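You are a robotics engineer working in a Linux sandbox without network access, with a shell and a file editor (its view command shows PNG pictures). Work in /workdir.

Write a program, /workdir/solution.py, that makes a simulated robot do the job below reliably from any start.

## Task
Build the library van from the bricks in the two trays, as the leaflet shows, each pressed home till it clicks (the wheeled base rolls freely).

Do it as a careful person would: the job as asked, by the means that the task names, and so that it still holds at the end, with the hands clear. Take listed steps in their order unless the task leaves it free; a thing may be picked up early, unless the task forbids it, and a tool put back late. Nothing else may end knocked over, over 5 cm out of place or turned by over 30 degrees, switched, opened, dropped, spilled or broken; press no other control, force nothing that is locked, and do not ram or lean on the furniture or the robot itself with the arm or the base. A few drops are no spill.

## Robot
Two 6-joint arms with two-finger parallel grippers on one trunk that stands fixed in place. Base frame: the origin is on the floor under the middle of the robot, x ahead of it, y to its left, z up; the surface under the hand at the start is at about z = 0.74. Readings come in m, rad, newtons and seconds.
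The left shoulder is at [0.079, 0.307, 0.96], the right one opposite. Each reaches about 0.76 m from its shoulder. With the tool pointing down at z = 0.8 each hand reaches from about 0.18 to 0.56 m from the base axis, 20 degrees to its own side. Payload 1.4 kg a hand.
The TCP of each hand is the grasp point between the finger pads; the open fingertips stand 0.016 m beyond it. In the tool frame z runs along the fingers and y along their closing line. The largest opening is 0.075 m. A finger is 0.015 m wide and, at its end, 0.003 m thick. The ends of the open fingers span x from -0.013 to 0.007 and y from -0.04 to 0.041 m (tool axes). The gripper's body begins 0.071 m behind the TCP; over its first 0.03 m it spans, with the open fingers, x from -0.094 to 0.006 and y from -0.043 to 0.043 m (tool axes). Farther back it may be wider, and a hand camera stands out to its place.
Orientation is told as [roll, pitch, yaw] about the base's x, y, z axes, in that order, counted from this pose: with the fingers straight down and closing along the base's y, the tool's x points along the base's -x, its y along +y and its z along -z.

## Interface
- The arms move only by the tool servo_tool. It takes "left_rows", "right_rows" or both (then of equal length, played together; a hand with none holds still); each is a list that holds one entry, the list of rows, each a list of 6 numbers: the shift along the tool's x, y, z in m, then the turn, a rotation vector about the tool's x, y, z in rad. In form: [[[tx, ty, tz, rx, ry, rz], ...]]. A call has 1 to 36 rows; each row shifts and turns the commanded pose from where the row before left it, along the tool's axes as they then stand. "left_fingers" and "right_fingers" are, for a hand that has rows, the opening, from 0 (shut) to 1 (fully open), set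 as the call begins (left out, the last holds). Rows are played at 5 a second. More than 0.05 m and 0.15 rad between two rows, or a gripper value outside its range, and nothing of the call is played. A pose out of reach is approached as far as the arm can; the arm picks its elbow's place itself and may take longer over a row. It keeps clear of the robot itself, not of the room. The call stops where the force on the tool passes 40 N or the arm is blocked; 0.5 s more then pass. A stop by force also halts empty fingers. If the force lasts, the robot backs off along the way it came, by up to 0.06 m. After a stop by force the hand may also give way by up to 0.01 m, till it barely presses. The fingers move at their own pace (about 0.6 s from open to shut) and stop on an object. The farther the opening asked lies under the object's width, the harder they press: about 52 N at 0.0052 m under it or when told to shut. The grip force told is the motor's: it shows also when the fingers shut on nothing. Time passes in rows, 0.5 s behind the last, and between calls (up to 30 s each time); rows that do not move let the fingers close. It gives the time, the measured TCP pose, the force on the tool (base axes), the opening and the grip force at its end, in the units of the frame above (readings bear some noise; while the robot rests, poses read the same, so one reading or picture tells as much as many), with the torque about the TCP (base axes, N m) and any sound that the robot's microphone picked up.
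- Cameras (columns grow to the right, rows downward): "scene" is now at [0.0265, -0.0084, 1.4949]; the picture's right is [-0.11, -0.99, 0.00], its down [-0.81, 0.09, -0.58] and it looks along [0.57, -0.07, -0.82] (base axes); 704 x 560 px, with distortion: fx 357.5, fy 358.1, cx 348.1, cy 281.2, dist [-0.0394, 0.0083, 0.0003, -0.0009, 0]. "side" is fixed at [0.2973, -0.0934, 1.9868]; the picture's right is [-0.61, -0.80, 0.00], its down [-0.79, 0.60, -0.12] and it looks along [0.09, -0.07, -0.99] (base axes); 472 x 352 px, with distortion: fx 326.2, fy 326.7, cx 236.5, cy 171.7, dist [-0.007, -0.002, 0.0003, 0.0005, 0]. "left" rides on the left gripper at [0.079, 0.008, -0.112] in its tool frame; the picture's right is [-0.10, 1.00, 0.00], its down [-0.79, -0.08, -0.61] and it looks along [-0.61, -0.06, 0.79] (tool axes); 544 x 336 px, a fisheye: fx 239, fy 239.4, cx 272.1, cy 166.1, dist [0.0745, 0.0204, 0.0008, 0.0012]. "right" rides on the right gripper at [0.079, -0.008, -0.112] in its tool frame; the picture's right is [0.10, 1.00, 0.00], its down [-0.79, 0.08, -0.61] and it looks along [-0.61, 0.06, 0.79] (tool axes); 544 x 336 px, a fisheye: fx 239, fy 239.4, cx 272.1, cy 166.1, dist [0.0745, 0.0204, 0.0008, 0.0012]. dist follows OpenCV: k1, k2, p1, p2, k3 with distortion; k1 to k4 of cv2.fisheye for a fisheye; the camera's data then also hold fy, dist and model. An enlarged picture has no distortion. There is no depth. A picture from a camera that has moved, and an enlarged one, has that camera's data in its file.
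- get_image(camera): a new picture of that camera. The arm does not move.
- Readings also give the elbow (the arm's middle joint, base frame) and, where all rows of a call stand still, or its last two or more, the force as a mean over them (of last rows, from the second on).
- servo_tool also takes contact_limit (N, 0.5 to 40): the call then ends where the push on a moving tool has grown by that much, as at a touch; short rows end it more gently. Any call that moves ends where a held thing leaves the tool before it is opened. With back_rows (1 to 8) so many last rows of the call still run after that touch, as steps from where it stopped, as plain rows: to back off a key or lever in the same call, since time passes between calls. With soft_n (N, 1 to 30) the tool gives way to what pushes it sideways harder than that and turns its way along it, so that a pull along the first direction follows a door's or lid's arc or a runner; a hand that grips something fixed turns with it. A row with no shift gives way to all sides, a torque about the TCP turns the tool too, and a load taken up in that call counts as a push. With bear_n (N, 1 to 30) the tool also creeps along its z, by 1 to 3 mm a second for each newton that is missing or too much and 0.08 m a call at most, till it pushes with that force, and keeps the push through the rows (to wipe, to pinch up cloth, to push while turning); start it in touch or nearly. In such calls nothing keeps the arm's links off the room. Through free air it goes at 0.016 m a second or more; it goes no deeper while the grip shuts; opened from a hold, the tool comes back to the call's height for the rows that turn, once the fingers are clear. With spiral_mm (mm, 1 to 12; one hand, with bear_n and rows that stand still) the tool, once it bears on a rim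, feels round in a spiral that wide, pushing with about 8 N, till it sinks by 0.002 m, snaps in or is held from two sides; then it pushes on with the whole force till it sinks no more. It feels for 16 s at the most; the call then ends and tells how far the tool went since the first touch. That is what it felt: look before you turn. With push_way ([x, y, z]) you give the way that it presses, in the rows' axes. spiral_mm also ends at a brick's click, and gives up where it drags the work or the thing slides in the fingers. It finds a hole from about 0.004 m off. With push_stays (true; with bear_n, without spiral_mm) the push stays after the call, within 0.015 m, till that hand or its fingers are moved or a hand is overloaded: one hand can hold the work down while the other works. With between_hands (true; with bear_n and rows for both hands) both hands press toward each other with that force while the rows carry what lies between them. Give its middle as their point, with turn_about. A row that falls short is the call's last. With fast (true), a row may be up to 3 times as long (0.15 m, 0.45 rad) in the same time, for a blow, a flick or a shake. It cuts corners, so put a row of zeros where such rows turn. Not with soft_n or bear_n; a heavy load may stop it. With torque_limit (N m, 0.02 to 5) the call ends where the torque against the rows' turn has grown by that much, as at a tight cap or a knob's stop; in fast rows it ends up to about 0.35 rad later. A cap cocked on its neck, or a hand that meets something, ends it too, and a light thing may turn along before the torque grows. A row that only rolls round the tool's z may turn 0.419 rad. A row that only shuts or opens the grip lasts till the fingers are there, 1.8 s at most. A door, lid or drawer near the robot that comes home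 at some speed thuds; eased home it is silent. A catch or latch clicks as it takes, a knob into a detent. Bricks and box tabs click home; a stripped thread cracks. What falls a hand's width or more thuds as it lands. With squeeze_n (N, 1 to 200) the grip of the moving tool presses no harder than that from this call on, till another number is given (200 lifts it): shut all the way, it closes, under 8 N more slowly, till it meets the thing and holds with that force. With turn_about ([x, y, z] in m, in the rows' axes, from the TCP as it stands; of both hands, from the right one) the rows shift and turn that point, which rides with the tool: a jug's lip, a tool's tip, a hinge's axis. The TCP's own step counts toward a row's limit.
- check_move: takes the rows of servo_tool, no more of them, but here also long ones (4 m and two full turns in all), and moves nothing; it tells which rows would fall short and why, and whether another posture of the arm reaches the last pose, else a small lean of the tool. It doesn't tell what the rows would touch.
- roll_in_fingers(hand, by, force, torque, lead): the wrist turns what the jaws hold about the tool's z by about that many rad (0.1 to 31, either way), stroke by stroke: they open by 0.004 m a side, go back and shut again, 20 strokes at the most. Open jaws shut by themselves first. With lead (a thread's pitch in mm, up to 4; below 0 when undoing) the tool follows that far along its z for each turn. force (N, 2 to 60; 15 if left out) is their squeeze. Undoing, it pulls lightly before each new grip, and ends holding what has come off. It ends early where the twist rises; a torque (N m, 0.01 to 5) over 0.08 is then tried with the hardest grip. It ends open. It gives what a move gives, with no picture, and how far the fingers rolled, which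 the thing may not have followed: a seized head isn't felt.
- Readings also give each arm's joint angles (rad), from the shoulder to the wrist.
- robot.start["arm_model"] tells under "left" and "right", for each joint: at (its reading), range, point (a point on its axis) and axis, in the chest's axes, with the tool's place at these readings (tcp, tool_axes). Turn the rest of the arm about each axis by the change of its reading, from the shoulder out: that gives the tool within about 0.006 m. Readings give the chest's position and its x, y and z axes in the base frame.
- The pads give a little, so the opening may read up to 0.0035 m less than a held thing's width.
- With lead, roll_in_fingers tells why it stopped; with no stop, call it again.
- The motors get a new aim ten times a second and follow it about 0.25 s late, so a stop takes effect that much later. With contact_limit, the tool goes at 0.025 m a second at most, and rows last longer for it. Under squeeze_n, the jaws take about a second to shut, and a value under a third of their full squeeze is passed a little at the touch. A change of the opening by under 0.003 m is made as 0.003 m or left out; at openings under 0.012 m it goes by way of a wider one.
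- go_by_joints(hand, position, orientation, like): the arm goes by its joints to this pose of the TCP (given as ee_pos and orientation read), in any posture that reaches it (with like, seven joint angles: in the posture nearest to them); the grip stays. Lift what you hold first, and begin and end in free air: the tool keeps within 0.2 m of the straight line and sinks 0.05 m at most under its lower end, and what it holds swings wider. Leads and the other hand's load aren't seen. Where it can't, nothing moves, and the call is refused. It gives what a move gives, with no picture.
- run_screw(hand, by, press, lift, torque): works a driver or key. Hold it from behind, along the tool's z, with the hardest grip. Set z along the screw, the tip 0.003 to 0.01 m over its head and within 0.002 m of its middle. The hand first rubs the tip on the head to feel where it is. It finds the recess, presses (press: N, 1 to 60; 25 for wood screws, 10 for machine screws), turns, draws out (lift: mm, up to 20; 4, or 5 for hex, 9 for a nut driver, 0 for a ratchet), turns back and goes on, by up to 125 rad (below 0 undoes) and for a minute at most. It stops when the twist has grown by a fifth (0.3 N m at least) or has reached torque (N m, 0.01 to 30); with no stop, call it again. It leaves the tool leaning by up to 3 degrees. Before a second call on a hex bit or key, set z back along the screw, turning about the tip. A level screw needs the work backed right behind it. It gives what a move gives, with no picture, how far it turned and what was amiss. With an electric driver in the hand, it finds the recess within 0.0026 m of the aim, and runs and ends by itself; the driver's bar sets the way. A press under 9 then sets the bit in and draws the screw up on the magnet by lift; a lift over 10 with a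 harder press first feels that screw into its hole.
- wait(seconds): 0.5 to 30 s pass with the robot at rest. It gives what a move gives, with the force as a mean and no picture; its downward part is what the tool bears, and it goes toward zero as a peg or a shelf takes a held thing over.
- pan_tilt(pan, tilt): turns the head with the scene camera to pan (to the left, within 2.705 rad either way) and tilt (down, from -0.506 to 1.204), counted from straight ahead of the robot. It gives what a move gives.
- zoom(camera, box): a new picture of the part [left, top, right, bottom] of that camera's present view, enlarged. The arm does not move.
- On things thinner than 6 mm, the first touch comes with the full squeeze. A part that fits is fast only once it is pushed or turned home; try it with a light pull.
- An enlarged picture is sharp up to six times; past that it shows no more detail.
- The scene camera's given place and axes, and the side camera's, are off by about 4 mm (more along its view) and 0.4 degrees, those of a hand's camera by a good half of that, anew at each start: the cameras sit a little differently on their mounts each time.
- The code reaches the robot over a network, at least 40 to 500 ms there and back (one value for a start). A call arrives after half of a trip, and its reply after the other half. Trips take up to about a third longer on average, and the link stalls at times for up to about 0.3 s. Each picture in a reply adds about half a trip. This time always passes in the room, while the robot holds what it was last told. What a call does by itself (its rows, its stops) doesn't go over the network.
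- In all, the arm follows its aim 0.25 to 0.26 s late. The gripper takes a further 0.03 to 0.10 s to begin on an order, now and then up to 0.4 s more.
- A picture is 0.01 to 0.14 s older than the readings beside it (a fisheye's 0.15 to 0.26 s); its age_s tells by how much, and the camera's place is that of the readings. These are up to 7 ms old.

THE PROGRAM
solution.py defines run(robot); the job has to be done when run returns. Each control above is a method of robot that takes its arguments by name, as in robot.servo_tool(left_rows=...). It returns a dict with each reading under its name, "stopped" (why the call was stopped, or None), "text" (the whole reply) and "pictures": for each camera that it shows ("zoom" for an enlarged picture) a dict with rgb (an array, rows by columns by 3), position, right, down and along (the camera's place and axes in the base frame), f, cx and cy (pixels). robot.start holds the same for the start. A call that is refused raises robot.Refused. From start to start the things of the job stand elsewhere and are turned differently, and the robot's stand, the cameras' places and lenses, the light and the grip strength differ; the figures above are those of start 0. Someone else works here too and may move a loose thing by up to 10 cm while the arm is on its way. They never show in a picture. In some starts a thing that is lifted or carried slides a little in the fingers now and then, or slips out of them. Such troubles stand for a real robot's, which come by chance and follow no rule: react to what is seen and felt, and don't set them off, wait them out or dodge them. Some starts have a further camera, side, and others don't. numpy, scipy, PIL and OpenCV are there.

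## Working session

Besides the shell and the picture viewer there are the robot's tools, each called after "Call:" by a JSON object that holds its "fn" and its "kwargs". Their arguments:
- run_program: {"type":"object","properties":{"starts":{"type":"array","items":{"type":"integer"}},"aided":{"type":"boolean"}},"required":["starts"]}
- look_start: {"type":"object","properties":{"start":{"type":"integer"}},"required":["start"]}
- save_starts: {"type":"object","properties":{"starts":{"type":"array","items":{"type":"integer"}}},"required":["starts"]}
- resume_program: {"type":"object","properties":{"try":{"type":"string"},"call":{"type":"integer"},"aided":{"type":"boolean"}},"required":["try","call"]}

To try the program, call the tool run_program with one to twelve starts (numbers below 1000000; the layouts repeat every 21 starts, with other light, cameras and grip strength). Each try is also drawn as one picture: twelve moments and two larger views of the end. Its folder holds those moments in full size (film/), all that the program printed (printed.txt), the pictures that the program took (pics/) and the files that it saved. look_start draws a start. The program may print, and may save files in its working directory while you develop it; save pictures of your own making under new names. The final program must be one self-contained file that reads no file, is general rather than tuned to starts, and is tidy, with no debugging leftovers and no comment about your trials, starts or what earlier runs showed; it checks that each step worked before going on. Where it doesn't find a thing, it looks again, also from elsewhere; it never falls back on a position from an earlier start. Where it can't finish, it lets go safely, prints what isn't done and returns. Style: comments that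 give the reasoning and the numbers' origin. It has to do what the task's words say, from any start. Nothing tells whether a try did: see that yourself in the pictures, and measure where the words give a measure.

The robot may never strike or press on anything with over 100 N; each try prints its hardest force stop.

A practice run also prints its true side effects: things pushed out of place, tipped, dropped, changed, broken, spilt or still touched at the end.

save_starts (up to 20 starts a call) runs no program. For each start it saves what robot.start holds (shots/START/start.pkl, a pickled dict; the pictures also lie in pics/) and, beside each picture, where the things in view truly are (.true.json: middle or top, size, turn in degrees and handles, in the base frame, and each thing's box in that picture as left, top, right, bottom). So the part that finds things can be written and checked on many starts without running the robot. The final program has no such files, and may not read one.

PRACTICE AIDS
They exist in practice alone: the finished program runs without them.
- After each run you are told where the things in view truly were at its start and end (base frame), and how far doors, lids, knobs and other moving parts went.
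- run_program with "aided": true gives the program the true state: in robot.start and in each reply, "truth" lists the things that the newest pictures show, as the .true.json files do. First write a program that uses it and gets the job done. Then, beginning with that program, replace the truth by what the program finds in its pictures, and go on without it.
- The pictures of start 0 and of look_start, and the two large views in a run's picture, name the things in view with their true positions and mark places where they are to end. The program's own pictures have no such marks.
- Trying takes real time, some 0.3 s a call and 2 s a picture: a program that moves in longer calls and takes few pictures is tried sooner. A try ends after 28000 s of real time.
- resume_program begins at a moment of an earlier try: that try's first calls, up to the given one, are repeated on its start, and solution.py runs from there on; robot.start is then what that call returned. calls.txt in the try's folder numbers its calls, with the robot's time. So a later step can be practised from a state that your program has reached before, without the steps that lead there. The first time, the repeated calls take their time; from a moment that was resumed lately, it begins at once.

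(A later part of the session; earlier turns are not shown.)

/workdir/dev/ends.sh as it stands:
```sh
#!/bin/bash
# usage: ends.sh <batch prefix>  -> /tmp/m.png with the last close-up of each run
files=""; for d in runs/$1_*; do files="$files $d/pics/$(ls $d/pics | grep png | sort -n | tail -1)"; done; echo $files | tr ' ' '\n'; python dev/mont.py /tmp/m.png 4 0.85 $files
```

View /tmp/m.png

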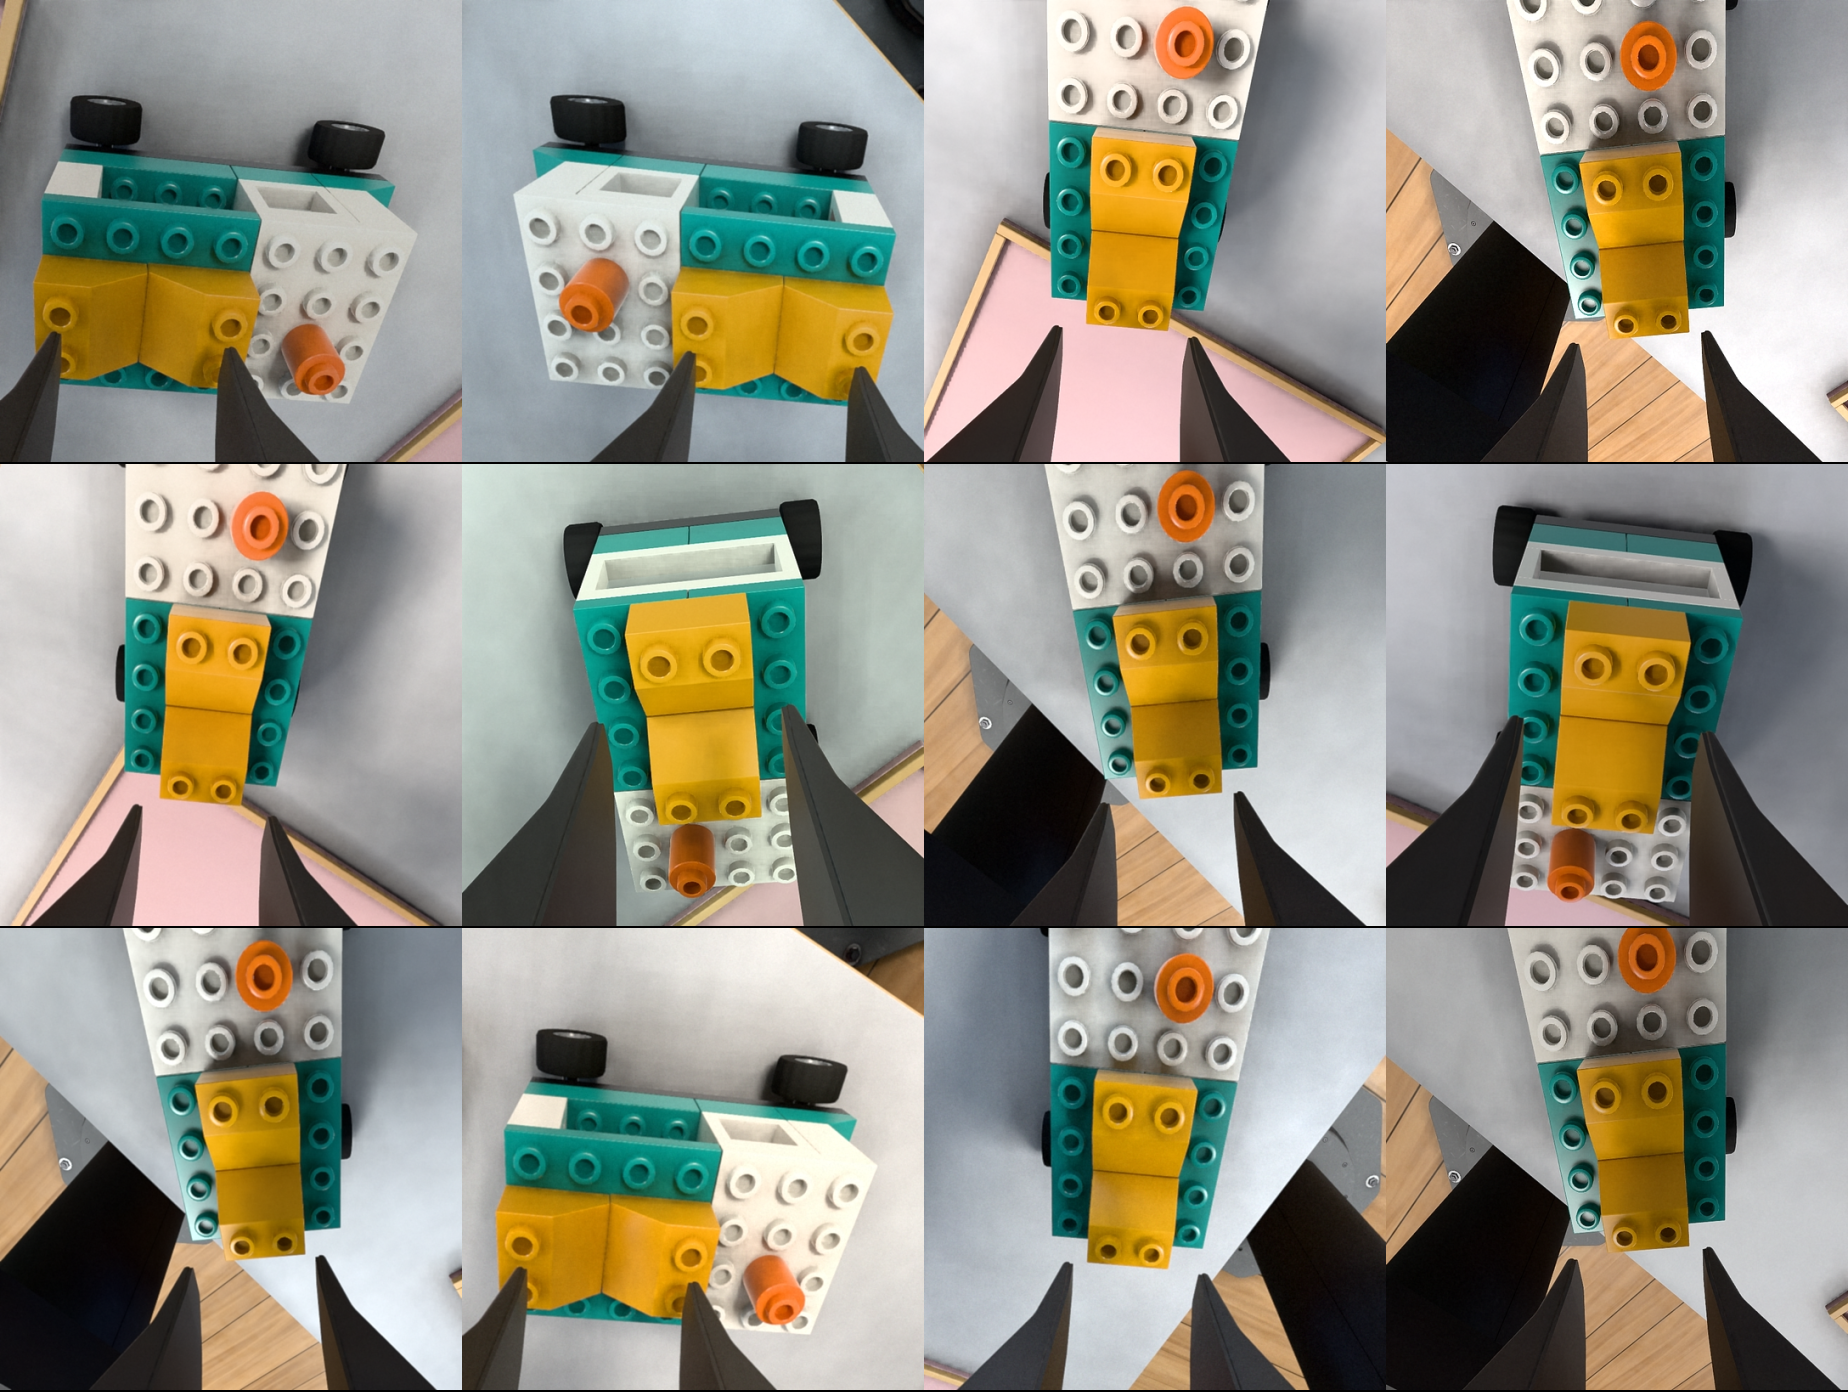

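Call:
{"fn": "run_program", "kwargs": {"starts": [234,235,236,237,238,239,240,241,242,243,244,245]}}

```text
start 234: the program ran to its end; ended at 2462 s after 1332 calls; force stops 0; side effects: none; picture: runs/066_start234/film.png
truly, at the start (base frame, m): black wheeled base middle [0.51, 0.001, 0.758], turned -91.0 degrees; teal two-by-four brick middle [0.285, -0.397, 0.752], turned -103.0 degrees; teal two-by-four brick middle [0.576, -0.271, 0.758], turned 135.0 degrees; teal two-by-four brick middle [0.382, -0.026, 0.752], turned 30.0 degrees; teal two-by-four sloped brick middle [0.495, -0.118, 0.752], turned 162.0 degrees; red one-by-two brick middle [0.573, 0.391, 0.758], turned -9.0 degrees; yellow one-by-two brick middle [0.51, 0.373, 0.758], turned -24.0 degrees; blue one-by-two brick middle [0.617, 0.083, 0.752], turned 75.0 degrees; green one-by-two brick middle [0.387, 0.041, 0.752], turned 15.0 degrees; purple one-by-two brick middle [0.575, -0.423, 0.758], turned -24.0 degrees; orange one-by-two brick middle [0.341, 0.36, 0.758], turned -35.0 degrees; white one-by-two window frame middle [0.313, -0.005, 0.761], turned 120.0 degrees; white one-by-two window frame middle [0.28, -0.173, 0.761], turned -123.0 degrees; white one-by-four window frame middle [0.609, -0.068, 0.761], turned -17.0 degrees; white one-by-four window frame middle [0.468, -0.313, 0.767], turned -58.0 degrees; teal two-by-four building plate middle [0.544, 0.492, 0.745], turned -149.0 degrees
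truly, at the end (base frame, m): black wheeled base middle [0.364, -0.131, 0.758], turned -58.0 degrees; teal two-by-four brick middle [0.395, -0.149, 0.784], turned -58.0 degrees; teal two-by-four brick middle [0.356, -0.117, 0.784], turned -148.0 degrees; teal two-by-four brick middle [0.368, -0.167, 0.784], turned -58.0 degrees; teal two-by-four sloped brick middle [0.338, -0.091, 0.784], turned 122.0 degrees; red one-by-two brick middle [0.386, -0.165, 0.803], turned 32.0 degrees; yellow one-by-two brick middle [0.377, -0.151, 0.803], turned -147.0 degrees; blue one-by-two brick middle [0.368, -0.138, 0.803], turned -148.0 degrees; green one-by-two brick middle [0.386, -0.165, 0.822], turned -148.0 degrees; purple one-by-two brick middle [0.377, -0.151, 0.822], turned -147.0 degrees; orange one-by-two brick middle [0.368, -0.138, 0.822], turned -148.0 degrees; white one-by-two window frame middle [0.335, -0.13, 0.813], turned -58.0 degrees; white one-by-two window frame middle [0.376, -0.105, 0.812], turned 122.0 degrees; white one-by-four window frame middle [0.394, -0.178, 0.813], turned 32.0 degrees; white one-by-four window frame middle [0.343, -0.097, 0.812], turned 32.0 degrees; teal two-by-four building plate middle [0.395, -0.149, 0.835], turned -58.0 degrees
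Starting the step anew: the left hand does not get to the teal plate 2x4.

start 235: the program ran to its end; ended at 2354 s after 1371 calls; force stops 0; side effects: none; picture: runs/066_start235/film.png
truly, at the start (base frame, m): black wheeled base middle [0.548, -0.062, 0.758], turned 174.0 degrees; teal two-by-four brick middle [0.602, -0.461, 0.758], turned 32.0 degrees; teal two-by-four brick middle [0.564, -0.173, 0.752], turned 98.0 degrees; teal two-by-four brick middle [0.288, 0.106, 0.752], turned -153.0 degrees; teal two-by-four sloped brick middle [0.295, -0.425, 0.752], turned -170.0 degrees; red one-by-two brick middle [0.543, 0.444, 0.752], turned -97.0 degrees; yellow one-by-two brick middle [0.609, 0.309, 0.758], turned 178.0 degrees; blue one-by-two brick middle [0.502, 0.18, 0.758], turned -134.0 degrees; green one-by-two brick middle [0.418, -0.148, 0.752], turned -51.0 degrees; purple one-by-two brick middle [0.452, -0.441, 0.758], turned -59.0 degrees; orange one-by-two brick middle [0.635, 0.272, 0.758], turned -83.0 degrees; white one-by-two window frame middle [0.499, -0.182, 0.761], turned 59.0 degrees; white one-by-two window frame middle [0.261, -0.309, 0.761], turned 30.0 degrees; white one-by-four window frame middle [0.573, -0.334, 0.767], turned -8.0 degrees; white one-by-four window frame middle [0.605, -0.286, 0.767], turned -162.0 degrees; teal two-by-four building plate middle [0.367, 0.475, 0.745], turned 154.0 degrees
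truly, at the end (base frame, m): black wheeled base middle [0.363, -0.121, 0.758], turned -61.0 degrees; teal two-by-four brick middle [0.37, -0.135, 0.784], turned 29.0 degrees; teal two-by-four brick middle [0.361, -0.085, 0.784], turned 119.0 degrees; teal two-by-four brick middle [0.333, -0.101, 0.784], turned 119.0 degrees; teal two-by-four sloped brick middle [0.386, -0.163, 0.784], turned -61.0 degrees; red one-by-two brick middle [0.343, -0.086, 0.803], turned 29.0 degrees; yellow one-by-two brick middle [0.351, -0.1, 0.803], turned 29.0 degrees; blue one-by-two brick middle [0.359, -0.114, 0.803], turned -151.0 degrees; green one-by-two brick middle [0.343, -0.086, 0.822], turned 29.0 degrees; purple one-by-two brick middle [0.351, -0.1, 0.822], turned -151.0 degrees; orange one-by-two brick middle [0.359, -0.114, 0.822], turned 29.0 degrees; white one-by-two window frame middle [0.349, -0.146, 0.812], turned -61.0 degrees; white one-by-two window frame middle [0.391, -0.123, 0.813], turned -61.0 degrees; white one-by-four window frame middle [0.382, -0.156, 0.813], turned 29.0 degrees; white one-by-four window frame middle [0.335, -0.072, 0.813], turned 29.0 degrees; teal two-by-four building plate middle [0.361, -0.085, 0.835], turned 119.0 degrees
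Starting the step anew: the purple brick 1x2 is not where it was.

start 236: the program ran to its end; ended at 2251 s after 1282 calls; force stops 0; side effects: none; picture: runs/066_start236/film.png
truly, at the start (base frame, m): black wheeled base middle [0.598, 0.042, 0.758], turned 13.0 degrees; teal two-by-four brick middle [0.647, -0.069, 0.752], turned 89.0 degrees; teal two-by-four brick middle [0.433, 0.101, 0.752], turned -176.0 degrees; teal two-by-four brick middle [0.354, 0.174, 0.752], turned -143.0 degrees; teal two-by-four sloped brick middle [0.514, -0.344, 0.758], turned 136.0 degrees; red one-by-two brick middle [0.443, 0.153, 0.752], turned 69.0 degrees; yellow one-by-two brick middle [0.549, 0.145, 0.752], turned -168.0 degrees; blue one-by-two brick middle [0.532, 0.246, 0.758], turned 61.0 degrees; green one-by-two brick middle [0.335, -0.108, 0.752], turned 89.0 degrees; purple one-by-two brick middle [0.62, -0.226, 0.758], turned -164.0 degrees; orange one-by-two brick middle [0.326, 0.576, 0.752], turned 109.0 degrees; white one-by-two window frame middle [0.379, -0.193, 0.767], turned -106.0 degrees; white one-by-two window frame middle [0.399, -0.077, 0.761], turned -111.0 degrees; white one-by-four window frame middle [0.458, 0.001, 0.761], turned -105.0 degrees; white one-by-four window frame middle [0.42, -0.461, 0.761], turned 110.0 degrees; teal two-by-four building plate middle [0.505, 0.412, 0.751], turned -16.0 degrees
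truly, at the end (base frame, m): black wheeled base middle [0.413, 0.135, 0.758], turned -121.0 degrees; teal two-by-four brick middle [0.404, 0.121, 0.784], turned -31.0 degrees; teal two-by-four brick middle [0.415, 0.171, 0.784], turned -121.0 degrees; teal two-by-four brick middle [0.443, 0.155, 0.784], turned 59.0 degrees; teal two-by-four sloped brick middle [0.388, 0.094, 0.784], turned -121.0 degrees; red one-by-two brick middle [0.433, 0.17, 0.803], turned -31.0 degrees; yellow one-by-two brick middle [0.425, 0.156, 0.803], turned -31.0 degrees; blue one-by-two brick middle [0.417, 0.142, 0.803], turned 149.0 degrees; green one-by-two brick middle [0.433, 0.169, 0.822], turned 149.0 degrees; purple one-by-two brick middle [0.425, 0.156, 0.822], turned -30.0 degrees; orange one-by-two brick middle [0.417, 0.142, 0.822], turned -31.0 degrees; white one-by-two window frame middle [0.425, 0.109, 0.812], turned 59.0 degrees; white one-by-two window frame middle [0.384, 0.134, 0.813], turned 59.0 degrees; white one-by-four window frame middle [0.441, 0.183, 0.813], turned 149.0 degrees; white one-by-four window frame middle [0.392, 0.101, 0.813], turned -31.0 degrees; teal two-by-four building plate middle [0.443, 0.154, 0.835], turned -121.0 degrees
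Starting the step anew: the teal brick 2x4 lies elsewhere than was thought.
Starting the step anew: the teal slope 2x4 has to be taken in another way.

start 237: the program ran to its end; ended at 3294 s after 1630 calls; force stops 1, the hardest at 40 N; side effects: none; picture: runs/066_start237/film.png
truly, at the start (base frame, m): black wheeled base middle [0.55, 0.068, 0.758], turned -93.0 degrees; teal two-by-four brick middle [0.699, 0.037, 0.752], turned -77.0 degrees; teal two-by-four brick middle [0.65, -0.321, 0.758], turned 53.0 degrees; teal two-by-four brick middle [0.581, 0.408, 0.758], turned 135.0 degrees; teal two-by-four sloped brick middle [0.544, -0.072, 0.752], turned 129.0 degrees; red one-by-two brick middle [0.661, 0.405, 0.758], turned 52.0 degrees; yellow one-by-two brick middle [0.355, 0.462, 0.752], turned -49.0 degrees; blue one-by-two brick middle [0.459, 0.34, 0.758], turned -21.0 degrees; green one-by-two brick middle [0.34, 0.017, 0.752], turned 177.0 degrees; purple one-by-two brick middle [0.39, -0.447, 0.752], turned -159.0 degrees; orange one-by-two brick middle [0.528, 0.222, 0.758], turned -163.0 degrees; white one-by-two window frame middle [0.448, -0.085, 0.761], turned -65.0 degrees; white one-by-two window frame middle [0.458, -0.289, 0.767], turned 128.0 degrees; white one-by-four window frame middle [0.358, -0.045, 0.761], turned -116.0 degrees; white one-by-four window frame middle [0.454, -0.004, 0.761], turned -123.0 degrees; teal two-by-four building plate middle [0.68, 0.314, 0.751], turned -178.0 degrees
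truly, at the end (base frame, m): black wheeled base middle [0.392, 0.091, 0.758], turned -121.0 degrees; teal two-by-four brick middle [0.4, 0.104, 0.784], turned -31.0 degrees; teal two-by-four brick middle [0.389, 0.055, 0.784], turned -121.0 degrees; teal two-by-four brick middle [0.361, 0.072, 0.784], turned 59.0 degrees; teal two-by-four sloped brick middle [0.416, 0.132, 0.784], turned 59.0 degrees; red one-by-two brick middle [0.371, 0.056, 0.803], turned -31.0 degrees; yellow one-by-two brick middle [0.379, 0.07, 0.803], turned -31.0 degrees; blue one-by-two brick middle [0.387, 0.084, 0.803], turned -31.0 degrees; green one-by-two brick middle [0.371, 0.056, 0.822], turned 149.0 degrees; purple one-by-two brick middle [0.379, 0.07, 0.822], turned 149.0 degrees; orange one-by-two brick middle [0.387, 0.084, 0.822], turned 149.0 degrees; white one-by-two window frame middle [0.42, 0.092, 0.812], turned -122.0 degrees; white one-by-two window frame middle [0.379, 0.117, 0.813], turned -121.0 degrees; white one-by-four window frame middle [0.412, 0.125, 0.813], turned -31.0 degrees; white one-by-four window frame middle [0.363, 0.043, 0.813], turned 149.0 degrees; teal two-by-four building plate middle [0.389, 0.055, 0.835], turned 59.0 degrees
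Starting the step anew: the teal brick 2x4 has to be taken in another way.
Starting the step anew: the teal brick 2x4 lies elsewhere than was thought.
Starting the step anew: the left arm was stopped: stopped in row 1 (left hand): the force on the tool passed its limit at 40 N (the readings are from after the stop); the commanded pose is now the measured one.
The blue brick 1x2 at (-0.5, 0) has given no click of its own, but it has been pressed and sits flush.
Starting the step anew: the green brick 1x2 has to be taken in another way.
Starting the step anew: the purple brick 1x2 has to be taken in another way.
Starting the step anew: the left arm was stopped: stopped in row 6 (left hand): the held thing left the tool; the commanded pose is now the measured one.
Starting the step anew: the teal plate 2x4 lies otherwise than was thought.
Starting the step anew: the left hand does not get to the teal plate 2x4.

start 238: the program ran to its end; ended at 2283 s after 1243 calls; force stops 0; side effects: none; picture: runs/066_start238/film.png
truly, at the start (base frame, m): black wheeled base middle [0.509, -0.059, 0.758], turned -57.0 degrees; teal two-by-four brick middle [0.452, -0.501, 0.758], turned -104.0 degrees; teal two-by-four brick middle [0.485, -0.335, 0.758], turned 157.0 degrees; teal two-by-four brick middle [0.379, 0.197, 0.758], turned 134.0 degrees; teal two-by-four sloped brick middle [0.611, -0.315, 0.758], turned -132.0 degrees; red one-by-two brick middle [0.353, 0.418, 0.752], turned 105.0 degrees; yellow one-by-two brick middle [0.585, 0.076, 0.758], turned -4.0 degrees; blue one-by-two brick middle [0.267, 0.121, 0.752], turned 112.0 degrees; green one-by-two brick middle [0.301, -0.558, 0.752], turned -15.0 degrees; purple one-by-two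 brick middle [0.36, -0.249, 0.752], turned 156.0 degrees; orange one-by-two brick middle [0.382, 0.082, 0.758], turned 179.0 degrees; white one-by-two window frame middle [0.302, -0.314, 0.761], turned -136.0 degrees; white one-by-two window frame middle [0.287, -0.398, 0.761], turned -117.0 degrees; white one-by-four window frame middle [0.541, -0.336, 0.767], turned 92.0 degrees; white one-by-four window frame middle [0.449, -0.185, 0.761], turned -32.0 degrees; teal two-by-four building plate middle [0.271, 0.377, 0.745], turned 83.0 degrees
truly, at the end (base frame, m): black wheeled base middle [0.384, -0.161, 0.758], turned 109.0 degrees; teal two-by-four brick middle [0.358, -0.136, 0.784], turned -71.0 degrees; teal two-by-four brick middle [0.389, -0.177, 0.784], turned 19.0 degrees; teal two-by-four brick middle [0.388, -0.126, 0.784], turned -71.0 degrees; teal two-by-four sloped brick middle [0.399, -0.207, 0.784], turned -71.0 degrees; red one-by-two brick middle [0.371, -0.124, 0.803], turned -161.0 degrees; yellow one-by-two brick middle [0.376, -0.139, 0.803], turned -161.0 degrees; blue one-by-two brick middle [0.381, -0.154, 0.803], turned 19.0 degrees; green one-by-two brick middle [0.371, -0.124, 0.822], turned -161.0 degrees; purple one-by-two brick middle [0.376, -0.139, 0.822], turned -161.0 degrees; orange one-by-two brick middle [0.381, -0.154, 0.822], turned -161.0 degrees; white one-by-two window frame middle [0.366, -0.184, 0.813], turned 109.0 degrees; white one-by-two window frame middle [0.412, -0.169, 0.812], turned -71.0 degrees; white one-by-four window frame middle [0.365, -0.109, 0.813], turned -161.0 degrees; white one-by-four window frame middle [0.397, -0.199, 0.812], turned -161.0 degrees; teal two-by-four building plate middle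 [0.388, -0.126, 0.835], turned 109.0 degrees

start 239: the program ran to its end; ended at 2942 s after 1545 calls; force stops 0; side effects: none; picture: runs/066_start239/film.png
truly, at the start (base frame, m): black wheeled base middle [0.58, 0.006, 0.758], turned 165.0 degrees; teal two-by-four brick middle [0.553, -0.528, 0.752], turned -28.0 degrees; teal two-by-four brick middle [0.646, -0.339, 0.758], turned -79.0 degrees; teal two-by-four brick middle [0.609, 0.338, 0.758], turned -76.0 degrees; teal two-by-four sloped brick middle [0.43, 0.005, 0.752], turned -179.0 degrees; red one-by-two brick middle [0.68, 0.4, 0.758], turned -156.0 degrees; yellow one-by-two brick middle [0.575, 0.253, 0.758], turned -77.0 degrees; blue one-by-two brick middle [0.374, 0.374, 0.752], turned 158.0 degrees; green one-by-two brick middle [0.432, -0.215, 0.758], turned 148.0 degrees; purple one-by-two brick middle [0.431, -0.354, 0.758], turned 78.0 degrees; orange one-by-two brick middle [0.56, 0.407, 0.758], turned 169.0 degrees; white one-by-two window frame middle [0.531, -0.088, 0.761], turned 141.0 degrees; white one-by-two window frame middle [0.361, -0.37, 0.761], turned 89.0 degrees; white one-by-four window frame middle [0.576, -0.32, 0.767], turned -174.0 degrees; white one-by-four window frame middle [0.701, 0.011, 0.761], turned -57.0 degrees; teal two-by-four building plate middle [0.595, 0.133, 0.745], turned -115.0 degrees
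truly, at the end (base frame, m): black wheeled base middle [0.468, 0.288, 0.764], turned 87.0 degrees; teal two-by-four brick middle [0.45, 0.257, 0.79], turned 87.0 degrees; teal two-by-four brick middle [0.468, 0.304, 0.79], turned 177.0 degrees; teal two-by-four brick middle [0.482, 0.256, 0.79], turned 87.0 degrees; teal two-by-four sloped brick middle [0.47, 0.336, 0.79], turned 87.0 degrees; red one-by-two brick middle [0.466, 0.249, 0.809], turned 178.0 degrees; yellow one-by-two brick middle [0.466, 0.265, 0.809], turned -3.0 degrees; blue one-by-two brick middle [0.467, 0.281, 0.809], turned 177.0 degrees; green one-by-two brick middle [0.466, 0.249, 0.828], turned -3.0 degrees; purple one-by-two brick middle [0.466, 0.265, 0.828], turned 178.0 degrees; orange one-by-two brick middle [0.467, 0.281, 0.828], turned -3.0 degrees; white one-by-two window frame middle [0.492, 0.303, 0.819], turned -93.0 degrees; white one-by-two window frame middle [0.444, 0.306, 0.819], turned -92.0 degrees; white one-by-four window frame middle [0.469, 0.329, 0.818], turned -3.0 degrees; white one-by-four window frame middle [0.465, 0.233, 0.819], turned 177.0 degrees; teal two-by-four building plate middle [0.482, 0.256, 0.841], turned 87.0 degrees
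Starting the step anew: the black base is not where it was.
Starting the step anew: the black base is not where it was.
The white plate 3x4 at (1.5, 0) has given no click of its own, but it has been pressed and sits flush.

start 240: the program ran to its end; ended at 2296 s after 1296 calls; force stops 0; side effects: none; picture: runs/066_start240/film.png
truly, at the start (base frame, m): black wheeled base middle [0.498, 0.054, 0.758], turned -87.0 degrees; teal two-by-four brick middle [0.521, -0.1, 0.752], turned 19.0 degrees; teal two-by-four brick middle [0.588, -0.358, 0.758], turned -21.0 degrees; teal two-by-four brick middle [0.461, 0.329, 0.758], turned -158.0 degrees; teal two-by-four sloped brick middle [0.276, -0.195, 0.752], turned -47.0 degrees; red one-by-two brick middle [0.352, 0.422, 0.758], turned -174.0 degrees; yellow one-by-two brick middle [0.543, 0.182, 0.752], turned 86.0 degrees; blue one-by-two brick middle [0.518, 0.549, 0.752], turned -90.0 degrees; green one-by-two brick middle [0.609, -0.26, 0.758], turned -57.0 degrees; purple one-by-two brick middle [0.567, -0.245, 0.758], turned -118.0 degrees; orange one-by-two brick middle [0.474, 0.399, 0.758], turned -37.0 degrees; white one-by-two window frame middle [0.306, -0.098, 0.761], turned 108.0 degrees; white one-by-two window frame middle [0.339, 0.053, 0.761], turned 164.0 degrees; white one-by-four window frame middle [0.335, -0.046, 0.761], turned -174.0 degrees; white one-by-four window frame middle [0.39, 0.116, 0.761], turned -67.0 degrees; teal two-by-four building plate middle [0.566, 0.373, 0.751], turned -99.0 degrees
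truly, at the end (base frame, m): black wheeled base middle [0.336, 0.097, 0.758], turned -123.0 degrees; teal two-by-four brick middle [0.332, 0.062, 0.784], turned 57.0 degrees; teal two-by-four brick middle [0.344, 0.111, 0.784], turned 147.0 degrees; teal two-by-four brick middle [0.305, 0.079, 0.784], turned -123.0 degrees; teal two-by-four sloped brick middle [0.362, 0.138, 0.784], turned 57.0 degrees; red one-by-two brick middle [0.314, 0.064, 0.803], turned 147.0 degrees; yellow one-by-two brick middle [0.323, 0.077, 0.803], turned -33.0 degrees; blue one-by-two brick middle [0.331, 0.091, 0.803], turned -33.0 degrees; green one-by-two brick middle [0.314, 0.064, 0.822], turned -33.0 degrees; purple one-by-two brick middle [0.323, 0.077, 0.822], turned 147.0 degrees; orange one-by-two brick middle [0.331, 0.091, 0.822], turned -33.0 degrees; white one-by-two window frame middle [0.365, 0.098, 0.813], turned -123.0 degrees; white one-by-two window frame middle [0.324, 0.124, 0.813], turned 57.0 degrees; white one-by-four window frame middle [0.305, 0.05, 0.813], turned -33.0 degrees; white one-by-four window frame middle [0.357, 0.131, 0.812], turned -33.0 degrees; teal two-by-four building plate middle [0.332, 0.062, 0.835], turned -123.0 degrees

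start 241: the program ran to its end; ended at 2559 s after 1348 calls; force stops 0; side effects: none; picture: runs/066_start241/film.png
truly, at the start (base frame, m): black wheeled base middle [0.525, 0.053, 0.758], turned 10.0 degrees; teal two-by-four brick middle [0.582, -0.355, 0.758], turned -175.0 degrees; teal two-by-four brick middle [0.5, -0.435, 0.752], turned -113.0 degrees; teal two-by-four brick middle [0.367, -0.011, 0.752], turned 83.0 degrees; teal two-by-four sloped brick middle [0.655, 0.004, 0.752], turned 10.0 degrees; red one-by-two brick middle [0.37, 0.539, 0.752], turned 9.0 degrees; yellow one-by-two brick middle [0.542, 0.278, 0.758], turned 175.0 degrees; blue one-by-two brick middle [0.631, 0.441, 0.758], turned 74.0 degrees; green one-by-two brick middle [0.391, -0.465, 0.752], turned -125.0 degrees; purple one-by-two brick middle [0.654, -0.066, 0.752], turned 169.0 degrees; orange one-by-two brick middle [0.324, 0.469, 0.752], turned -77.0 degrees; white one-by-two window frame middle [0.548, -0.312, 0.767], turned 179.0 degrees; white one-by-two window frame middle [0.449, -0.236, 0.767], turned -2.0 degrees; white one-by-four window frame middle [0.453, -0.188, 0.767], turned -9.0 degrees; white one-by-four window frame middle [0.507, -0.051, 0.761], turned 175.0 degrees; teal two-by-four building plate middle [0.464, 0.573, 0.745], turned 29.0 degrees
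truly, at the end (base frame, m): black wheeled base middle [0.397, 0.125, 0.758], turned -119.0 degrees; teal two-by-four brick middle [0.389, 0.111, 0.784], turned 151.0 degrees; teal two-by-four brick middle [0.426, 0.145, 0.784], turned -119.0 degrees; teal two-by-four brick middle [0.398, 0.161, 0.784], turned 61.0 degrees; teal two-by-four sloped brick middle [0.374, 0.083, 0.784], turned -119.0 degrees; red one-by-two brick middle [0.416, 0.16, 0.803], turned -29.0 degrees; yellow one-by-two brick middle [0.409, 0.146, 0.803], turned 151.0 degrees; blue one-by-two brick middle [0.401, 0.132, 0.803], turned -29.0 degrees; green one-by-two brick middle [0.416, 0.16, 0.822], turned 151.0 degrees; purple one-by-two brick middle [0.409, 0.146, 0.822], turned 151.0 degrees; orange one-by-two brick middle [0.401, 0.132, 0.822], turned 151.0 degrees; white one-by-two window frame middle [0.41, 0.099, 0.813], turned -119.0 degrees; white one-by-two window frame middle [0.368, 0.123, 0.813], turned 61.0 degrees; white one-by-four window frame middle [0.378, 0.09, 0.813], turned 151.0 degrees; white one-by-four window frame middle [0.424, 0.174, 0.813], turned 151.0 degrees; teal two-by-four building plate middle [0.426, 0.145, 0.835], turned 61.0 degrees

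start 242: the program ran to its end; ended at 2788 s after 1400 calls; force stops 0; side effects: none; picture: runs/066_start242/film.png
truly, at the start (base frame, m): black wheeled base middle [0.58, -0.123, 0.758], turned 158.0 degrees; teal two-by-four brick middle [0.59, -0.433, 0.758], turned 141.0 degrees; teal two-by-four brick middle [0.509, -0.321, 0.758], turned -96.0 degrees; teal two-by-four brick middle [0.412, -0.028, 0.752], turned 114.0 degrees; teal two-by-four sloped brick middle [0.595, -0.323, 0.758], turned -113.0 degrees; red one-by-two brick middle [0.532, 0.284, 0.758], turned 103.0 degrees; yellow one-by-two brick middle [0.332, -0.069, 0.752], turned 155.0 degrees; blue one-by-two brick middle [0.427, 0.376, 0.752], turned -152.0 degrees; green one-by-two brick middle [0.546, -0.507, 0.758], turned 1.0 degrees; purple one-by-two brick middle [0.393, -0.203, 0.752], turned -160.0 degrees; orange one-by-two brick middle [0.288, 0.05, 0.752], turned 169.0 degrees; white one-by-two window frame middle [0.396, -0.144, 0.761], turned -30.0 degrees; white one-by-two window frame middle [0.301, -0.576, 0.761], turned -140.0 degrees; white one-by-four window frame middle [0.464, -0.199, 0.761], turned -82.0 degrees; white one-by-four window frame middle [0.485, -0.449, 0.767], turned 146.0 degrees; teal two-by-four building plate middle [0.554, 0.159, 0.751], turned 24.0 degrees
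truly, at the end (base frame, m): black wheeled base middle [0.319, -0.117, 0.758], turned -64.0 degrees; teal two-by-four brick middle [0.327, -0.131, 0.784], turned -154.0 degrees; teal two-by-four brick middle [0.291, -0.095, 0.784], turned -64.0 degrees; teal two-by-four brick middle [0.32, -0.081, 0.784], turned 116.0 degrees; teal two-by-four sloped brick middle [0.341, -0.16, 0.784], turned -64.0 degrees; red one-by-two brick middle [0.302, -0.081, 0.803], turned 26.0 degrees; yellow one-by-two brick middle [0.309, -0.095, 0.803], turned 26.0 degrees; blue one-by-two brick middle [0.316, -0.11, 0.803], turned 26.0 degrees; green one-by-two brick middle [0.302, -0.081, 0.822], turned -153.0 degrees; purple one-by-two brick middle [0.309, -0.095, 0.822], turned 26.0 degrees; orange one-by-two brick middle [0.316, -0.11, 0.822], turned 26.0 degrees; white one-by-two window frame middle [0.305, -0.142, 0.813], turned -63.0 degrees; white one-by-two window frame middle [0.348, -0.121, 0.812], turned 116.0 degrees; white one-by-four window frame middle [0.337, -0.153, 0.813], turned -154.0 degrees; white one-by-four window frame middle [0.295, -0.067, 0.813], turned 26.0 degrees; teal two-by-four building plate middle [0.32, -0.081, 0.835], turned -64.0 degrees
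Starting the step anew: the green brick 1x2 has to be taken in another way.
Starting the step anew: the yellow slope 2x2 is not where it was.

start 243: the program ran to its end; ended at 3091 s after 1346 calls; force stops 0; side effects: none; picture: runs/066_start243/film.png
truly, at the start (base frame, m): black wheeled base middle [0.615, -0.06, 0.758], turned -74.0 degrees; teal two-by-four brick middle [0.47, -0.367, 0.758], turned -84.0 degrees; teal two-by-four brick middle [0.413, -0.126, 0.752], turned -147.0 degrees; teal two-by-four brick middle [0.334, 0.051, 0.752], turned -50.0 degrees; teal two-by-four sloped brick middle [0.37, -0.043, 0.752], turned -32.0 degrees; red one-by-two brick middle [0.456, 0.003, 0.752], turned -114.0 degrees; yellow one-by-two brick middle [0.421, 0.109, 0.758], turned 98.0 degrees; blue one-by-two brick middle [0.656, 0.096, 0.758], turned 176.0 degrees; green one-by-two brick middle [0.338, -0.338, 0.752], turned -48.0 degrees; purple one-by-two brick middle [0.628, -0.404, 0.758], turned -70.0 degrees; orange one-by-two brick middle [0.441, 0.412, 0.752], turned -121.0 degrees; white one-by-two window frame middle [0.336, -0.463, 0.761], turned 103.0 degrees; white one-by-two window frame middle [0.448, -0.464, 0.767], turned 150.0 degrees; white one-by-four window frame middle [0.475, -0.185, 0.761], turned -89.0 degrees; white one-by-four window frame middle [0.596, -0.305, 0.767], turned -119.0 degrees; teal two-by-four building plate middle [0.627, 0.223, 0.751], turned -94.0 degrees
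truly, at the end (base frame, m): black wheeled base middle [0.414, -0.147, 0.758], turned -62.0 degrees; teal two-by-four brick middle [0.443, -0.168, 0.784], turned -62.0 degrees; teal two-by-four brick middle [0.415, -0.182, 0.784], turned -62.0 degrees; teal two-by-four brick middle [0.406, -0.132, 0.784], turned 28.0 degrees; teal two-by-four sloped brick middle [0.392, -0.104, 0.784], turned 118.0 degrees; red one-by-two brick middle [0.432, -0.182, 0.803], turned 28.0 degrees; yellow one-by-two brick middle [0.425, -0.168, 0.803], turned 28.0 degrees; blue one-by-two brick middle [0.418, -0.154, 0.803], turned -152.0 degrees; green one-by-two brick middle [0.432, -0.182, 0.822], turned 28.0 degrees; purple one-by-two brick middle [0.425, -0.168, 0.822], turned 27.0 degrees; orange one-by-two brick middle [0.417, -0.154, 0.822], turned 28.0 degrees; white one-by-two window frame middle [0.385, -0.144, 0.812], turned -62.0 degrees; white one-by-two window frame middle [0.428, -0.121, 0.813], turned -62.0 degrees; white one-by-four window frame middle [0.395, -0.111, 0.812], turned 28.0 degrees; white one-by-four window frame middle [0.44, -0.196, 0.813], turned -152.0 degrees; teal two-by-four building plate middle [0.443, -0.167, 0.835], turned 118.0 degrees
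The yellow brick 1x2 at (-1.5, 0) has given no click of its own, but it has been pressed and sits flush.

start 244: the program ran to its end; ended at 2275 s after 1261 calls; force stops 0; side effects: none; picture: runs/066_start244/film.png
truly, at the start (base frame, m): black wheeled base middle [0.485, -0.04, 0.758], turned 132.0 degrees; teal two-by-four brick middle [0.359, -0.564, 0.752], turned -157.0 degrees; teal two-by-four brick middle [0.369, -0.426, 0.758], turned -104.0 degrees; teal two-by-four brick middle [0.337, -0.059, 0.752], turned 37.0 degrees; teal two-by-four sloped brick middle [0.482, -0.176, 0.752], turned 46.0 degrees; red one-by-two brick middle [0.501, 0.189, 0.758], turned 96.0 degrees; yellow one-by-two brick middle [0.41, 0.24, 0.758], turned -33.0 degrees; blue one-by-two brick middle [0.372, 0.033, 0.752], turned -56.0 degrees; green one-by-two brick middle [0.556, -0.303, 0.758], turned -35.0 degrees; purple one-by-two brick middle [0.429, -0.477, 0.758], turned -8.0 degrees; orange one-by-two brick middle [0.292, 0.072, 0.752], turned 13.0 degrees; white one-by-two window frame middle [0.289, 0.034, 0.761], turned 2.0 degrees; white one-by-two window frame middle [0.438, -0.325, 0.767], turned 25.0 degrees; white one-by-four window frame middle [0.514, -0.363, 0.767], turned 27.0 degrees; white one-by-four window frame middle [0.365, -0.135, 0.761], turned -134.0 degrees; teal two-by-four building plate middle [0.377, 0.426, 0.745], turned 77.0 degrees
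truly, at the end (base frame, m): black wheeled base middle [0.331, -0.093, 0.758], turned -57.0 degrees; teal two-by-four brick middle [0.327, -0.057, 0.784], turned -57.0 degrees; teal two-by-four brick middle [0.34, -0.106, 0.784], turned -147.0 degrees; teal two-by-four brick middle [0.3, -0.075, 0.784], turned 123.0 degrees; teal two-by-four sloped brick middle [0.357, -0.133, 0.784], turned -57.0 degrees; red one-by-two brick middle [0.31, -0.059, 0.803], turned -147.0 degrees; yellow one-by-two brick middle [0.318, -0.073, 0.803], turned 33.0 degrees; blue one-by-two brick middle [0.327, -0.086, 0.803], turned -147.0 degrees; green one-by-two brick middle [0.309, -0.059, 0.822], turned 33.0 degrees; purple one-by-two brick middle [0.318, -0.073, 0.822], turned -147.0 degrees; orange one-by-two brick middle [0.327, -0.086, 0.822], turned -147.0 degrees; white one-by-two window frame middle [0.36, -0.093, 0.812], turned -57.0 degrees; white one-by-two window frame middle [0.32, -0.119, 0.813], turned -57.0 degrees; white one-by-four window frame middle [0.301, -0.046, 0.812], turned 33.0 degrees; white one-by-four window frame middle [0.353, -0.127, 0.812], turned -147.0 degrees; teal two-by-four building plate middle [0.3, -0.075, 0.835], turned 123.0 degrees

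start 245: the program ran to its end; ended at 2580 s after 1420 calls; force stops 0; side effects: none; picture: runs/066_start245/film.png
truly, at the start (base frame, m): black wheeled base middle [0.559, -0.065, 0.758], turned 93.0 degrees; teal two-by-four brick middle [0.398, -0.483, 0.758], turned 147.0 degrees; teal two-by-four brick middle [0.57, -0.313, 0.758], turned -178.0 degrees; teal two-by-four brick middle [0.325, 0.238, 0.752], turned 179.0 degrees; teal two-by-four sloped brick middle [0.457, -0.137, 0.752], turned -84.0 degrees; red one-by-two brick middle [0.41, 0.254, 0.758], turned -5.0 degrees; yellow one-by-two brick middle [0.614, 0.26, 0.758], turned -12.0 degrees; blue one-by-two brick middle [0.572, 0.297, 0.758], turned -77.0 degrees; green one-by-two brick middle [0.374, -0.143, 0.752], turned 99.0 degrees; purple one-by-two brick middle [0.594, -0.413, 0.758], turned 58.0 degrees; orange one-by-two brick middle [0.341, 0.374, 0.752], turned 141.0 degrees; white one-by-two window frame middle [0.473, -0.2, 0.761], turned -165.0 degrees; white one-by-two window frame middle [0.445, -0.594, 0.761], turned 166.0 degrees; white one-by-four window frame middle [0.527, -0.403, 0.767], turned -132.0 degrees; white one-by-four window frame middle [0.313, -0.412, 0.761], turned 81.0 degrees; teal two-by-four building plate middle [0.567, 0.111, 0.751], turned -127.0 degrees
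truly, at the end (base frame, m): black wheeled base middle [0.393, -0.172, 0.758], turned 112.0 degrees; teal two-by-four brick middle [0.39, -0.208, 0.784], turned 112.0 degrees; teal two-by-four brick middle [0.387, -0.157, 0.784], turned 22.0 degrees; teal two-by-four brick middle [0.42, -0.196, 0.784], turned -68.0 degrees; teal two-by-four sloped brick middle [0.375, -0.127, 0.784], turned 112.0 degrees; red one-by-two brick middle [0.408, -0.209, 0.803], turned -158.0 degrees; yellow one-by-two brick middle [0.402, -0.194, 0.803], turned 21.0 degrees; blue one-by-two brick middle [0.396, -0.18, 0.803], turned -158.0 degrees; green one-by-two brick middle [0.408, -0.209, 0.822], turned 22.0 degrees; purple one-by-two brick middle [0.402, -0.194, 0.822], turned -159.0 degrees; orange one-by-two brick middle [0.396, -0.18, 0.822], turned -158.0 degrees; white one-by-two window frame middle [0.365, -0.166, 0.812], turned -69.0 degrees; white one-by-two window frame middle [0.409, -0.148, 0.812], turned 111.0 degrees; white one-by-four window frame middle [0.414, -0.224, 0.813], turned -158.0 degrees; white one-by-four window frame middle [0.378, -0.135, 0.813], turned -158.0 degrees; teal two-by-four building plate middle [0.42, -0.196, 0.835], turned -68.0 degrees
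Starting the step anew: the left hand does not get to the white plate 3x4.
```

```bash
cd /workdir && cmp solution.py /tmp/solution_v12.py && echo same && bash dev/ends.sh 066; ls runs/066_start237; cat dev/go.py; cat dev/n.sh; cat dev/callpics.py
```

```text
same
runs/066_start234/pics/1395_zoom.png
runs/066_start235/pics/1438_zoom.png
runs/066_start236/pics/1350_zoom.png
runs/066_start237/pics/1701_zoom.png
runs/066_start238/pics/1303_zoom.png
runs/066_start239/pics/1617_zoom.png
runs/066_start240/pics/1363_zoom.png
runs/066_start241/pics/1417_zoom.png
runs/066_start242/pics/1467_zoom.png
runs/066_start243/pics/1417_zoom.png
runs/066_start244/pics/1328_zoom.png
runs/066_start245/pics/1483_zoom.png
calls.txt
film
film.png
pics
printed.txt
solution.py
import sys
# usage: go.py stop_after [try call start]
stop=sys.argv[1]
body="Job(robot)" if len(sys.argv)<3 else f"restore(robot,'/workdir/runs/{sys.argv[2]}/ck/{int(sys.argv[3]):04d}.pkl',{sys.argv[2].split('start')[1]})"
open('/workdir/solution.py','w').write(f'''import os;os.environ["OMP_NUM_THREADS"]=os.environ["OPENBLAS_NUM_THREADS"]="1"
import sys; sys.path.insert(0,'/workdir/dev')
from lib import *
from spy import Spy
def run(robot):
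    cv2.setNumThreads(1)
    robot=Spy(robot);SPY[0]=robot;STOP_AFTER[0]={stop}
    try: {body}.work()
    except Enough: pass
''')
#!/bin/bash
awk -v a=$2 -v b=$3 '$1>=a && $1<=b' /workdir/runs/$1/notes.txt | sed 's/scores=/s=/; s/promise=/p=/; s/hand=//; s/part=//' | grep -v ' ck real' | cut -c1-${4:-150}
import sys,os,re
# usage: callpics.py try first last  -> lists calls with durations and their pictures
d='/workdir/runs/'+sys.argv[1]
calls=[l.split() for l in open(d+'/calls.txt')]
pics=sorted([p for p in os.listdir(d+'/pics') if p.endswith('zoom.png')],key=lambda p:int(p.split('_')[0]))
zooms=[int(c[0]) for c in calls if c[3]=='zoom']
m=dict(zip(zooms[::-1],pics[::-1]))
if __name__=='__main__':
    print(len(zooms),len(pics))
    last=0
    for c in calls:
        n,t=int(c[0]),float(c[1])
        if int(sys.argv[2])<=n<=int(sys.argv[3]): print(f"{n}:{c[3][:2]}:{t-last:.1f}"+(f"({m[n].split('_')[0]})" if n in m else ''),end=' ')
        last=t
```

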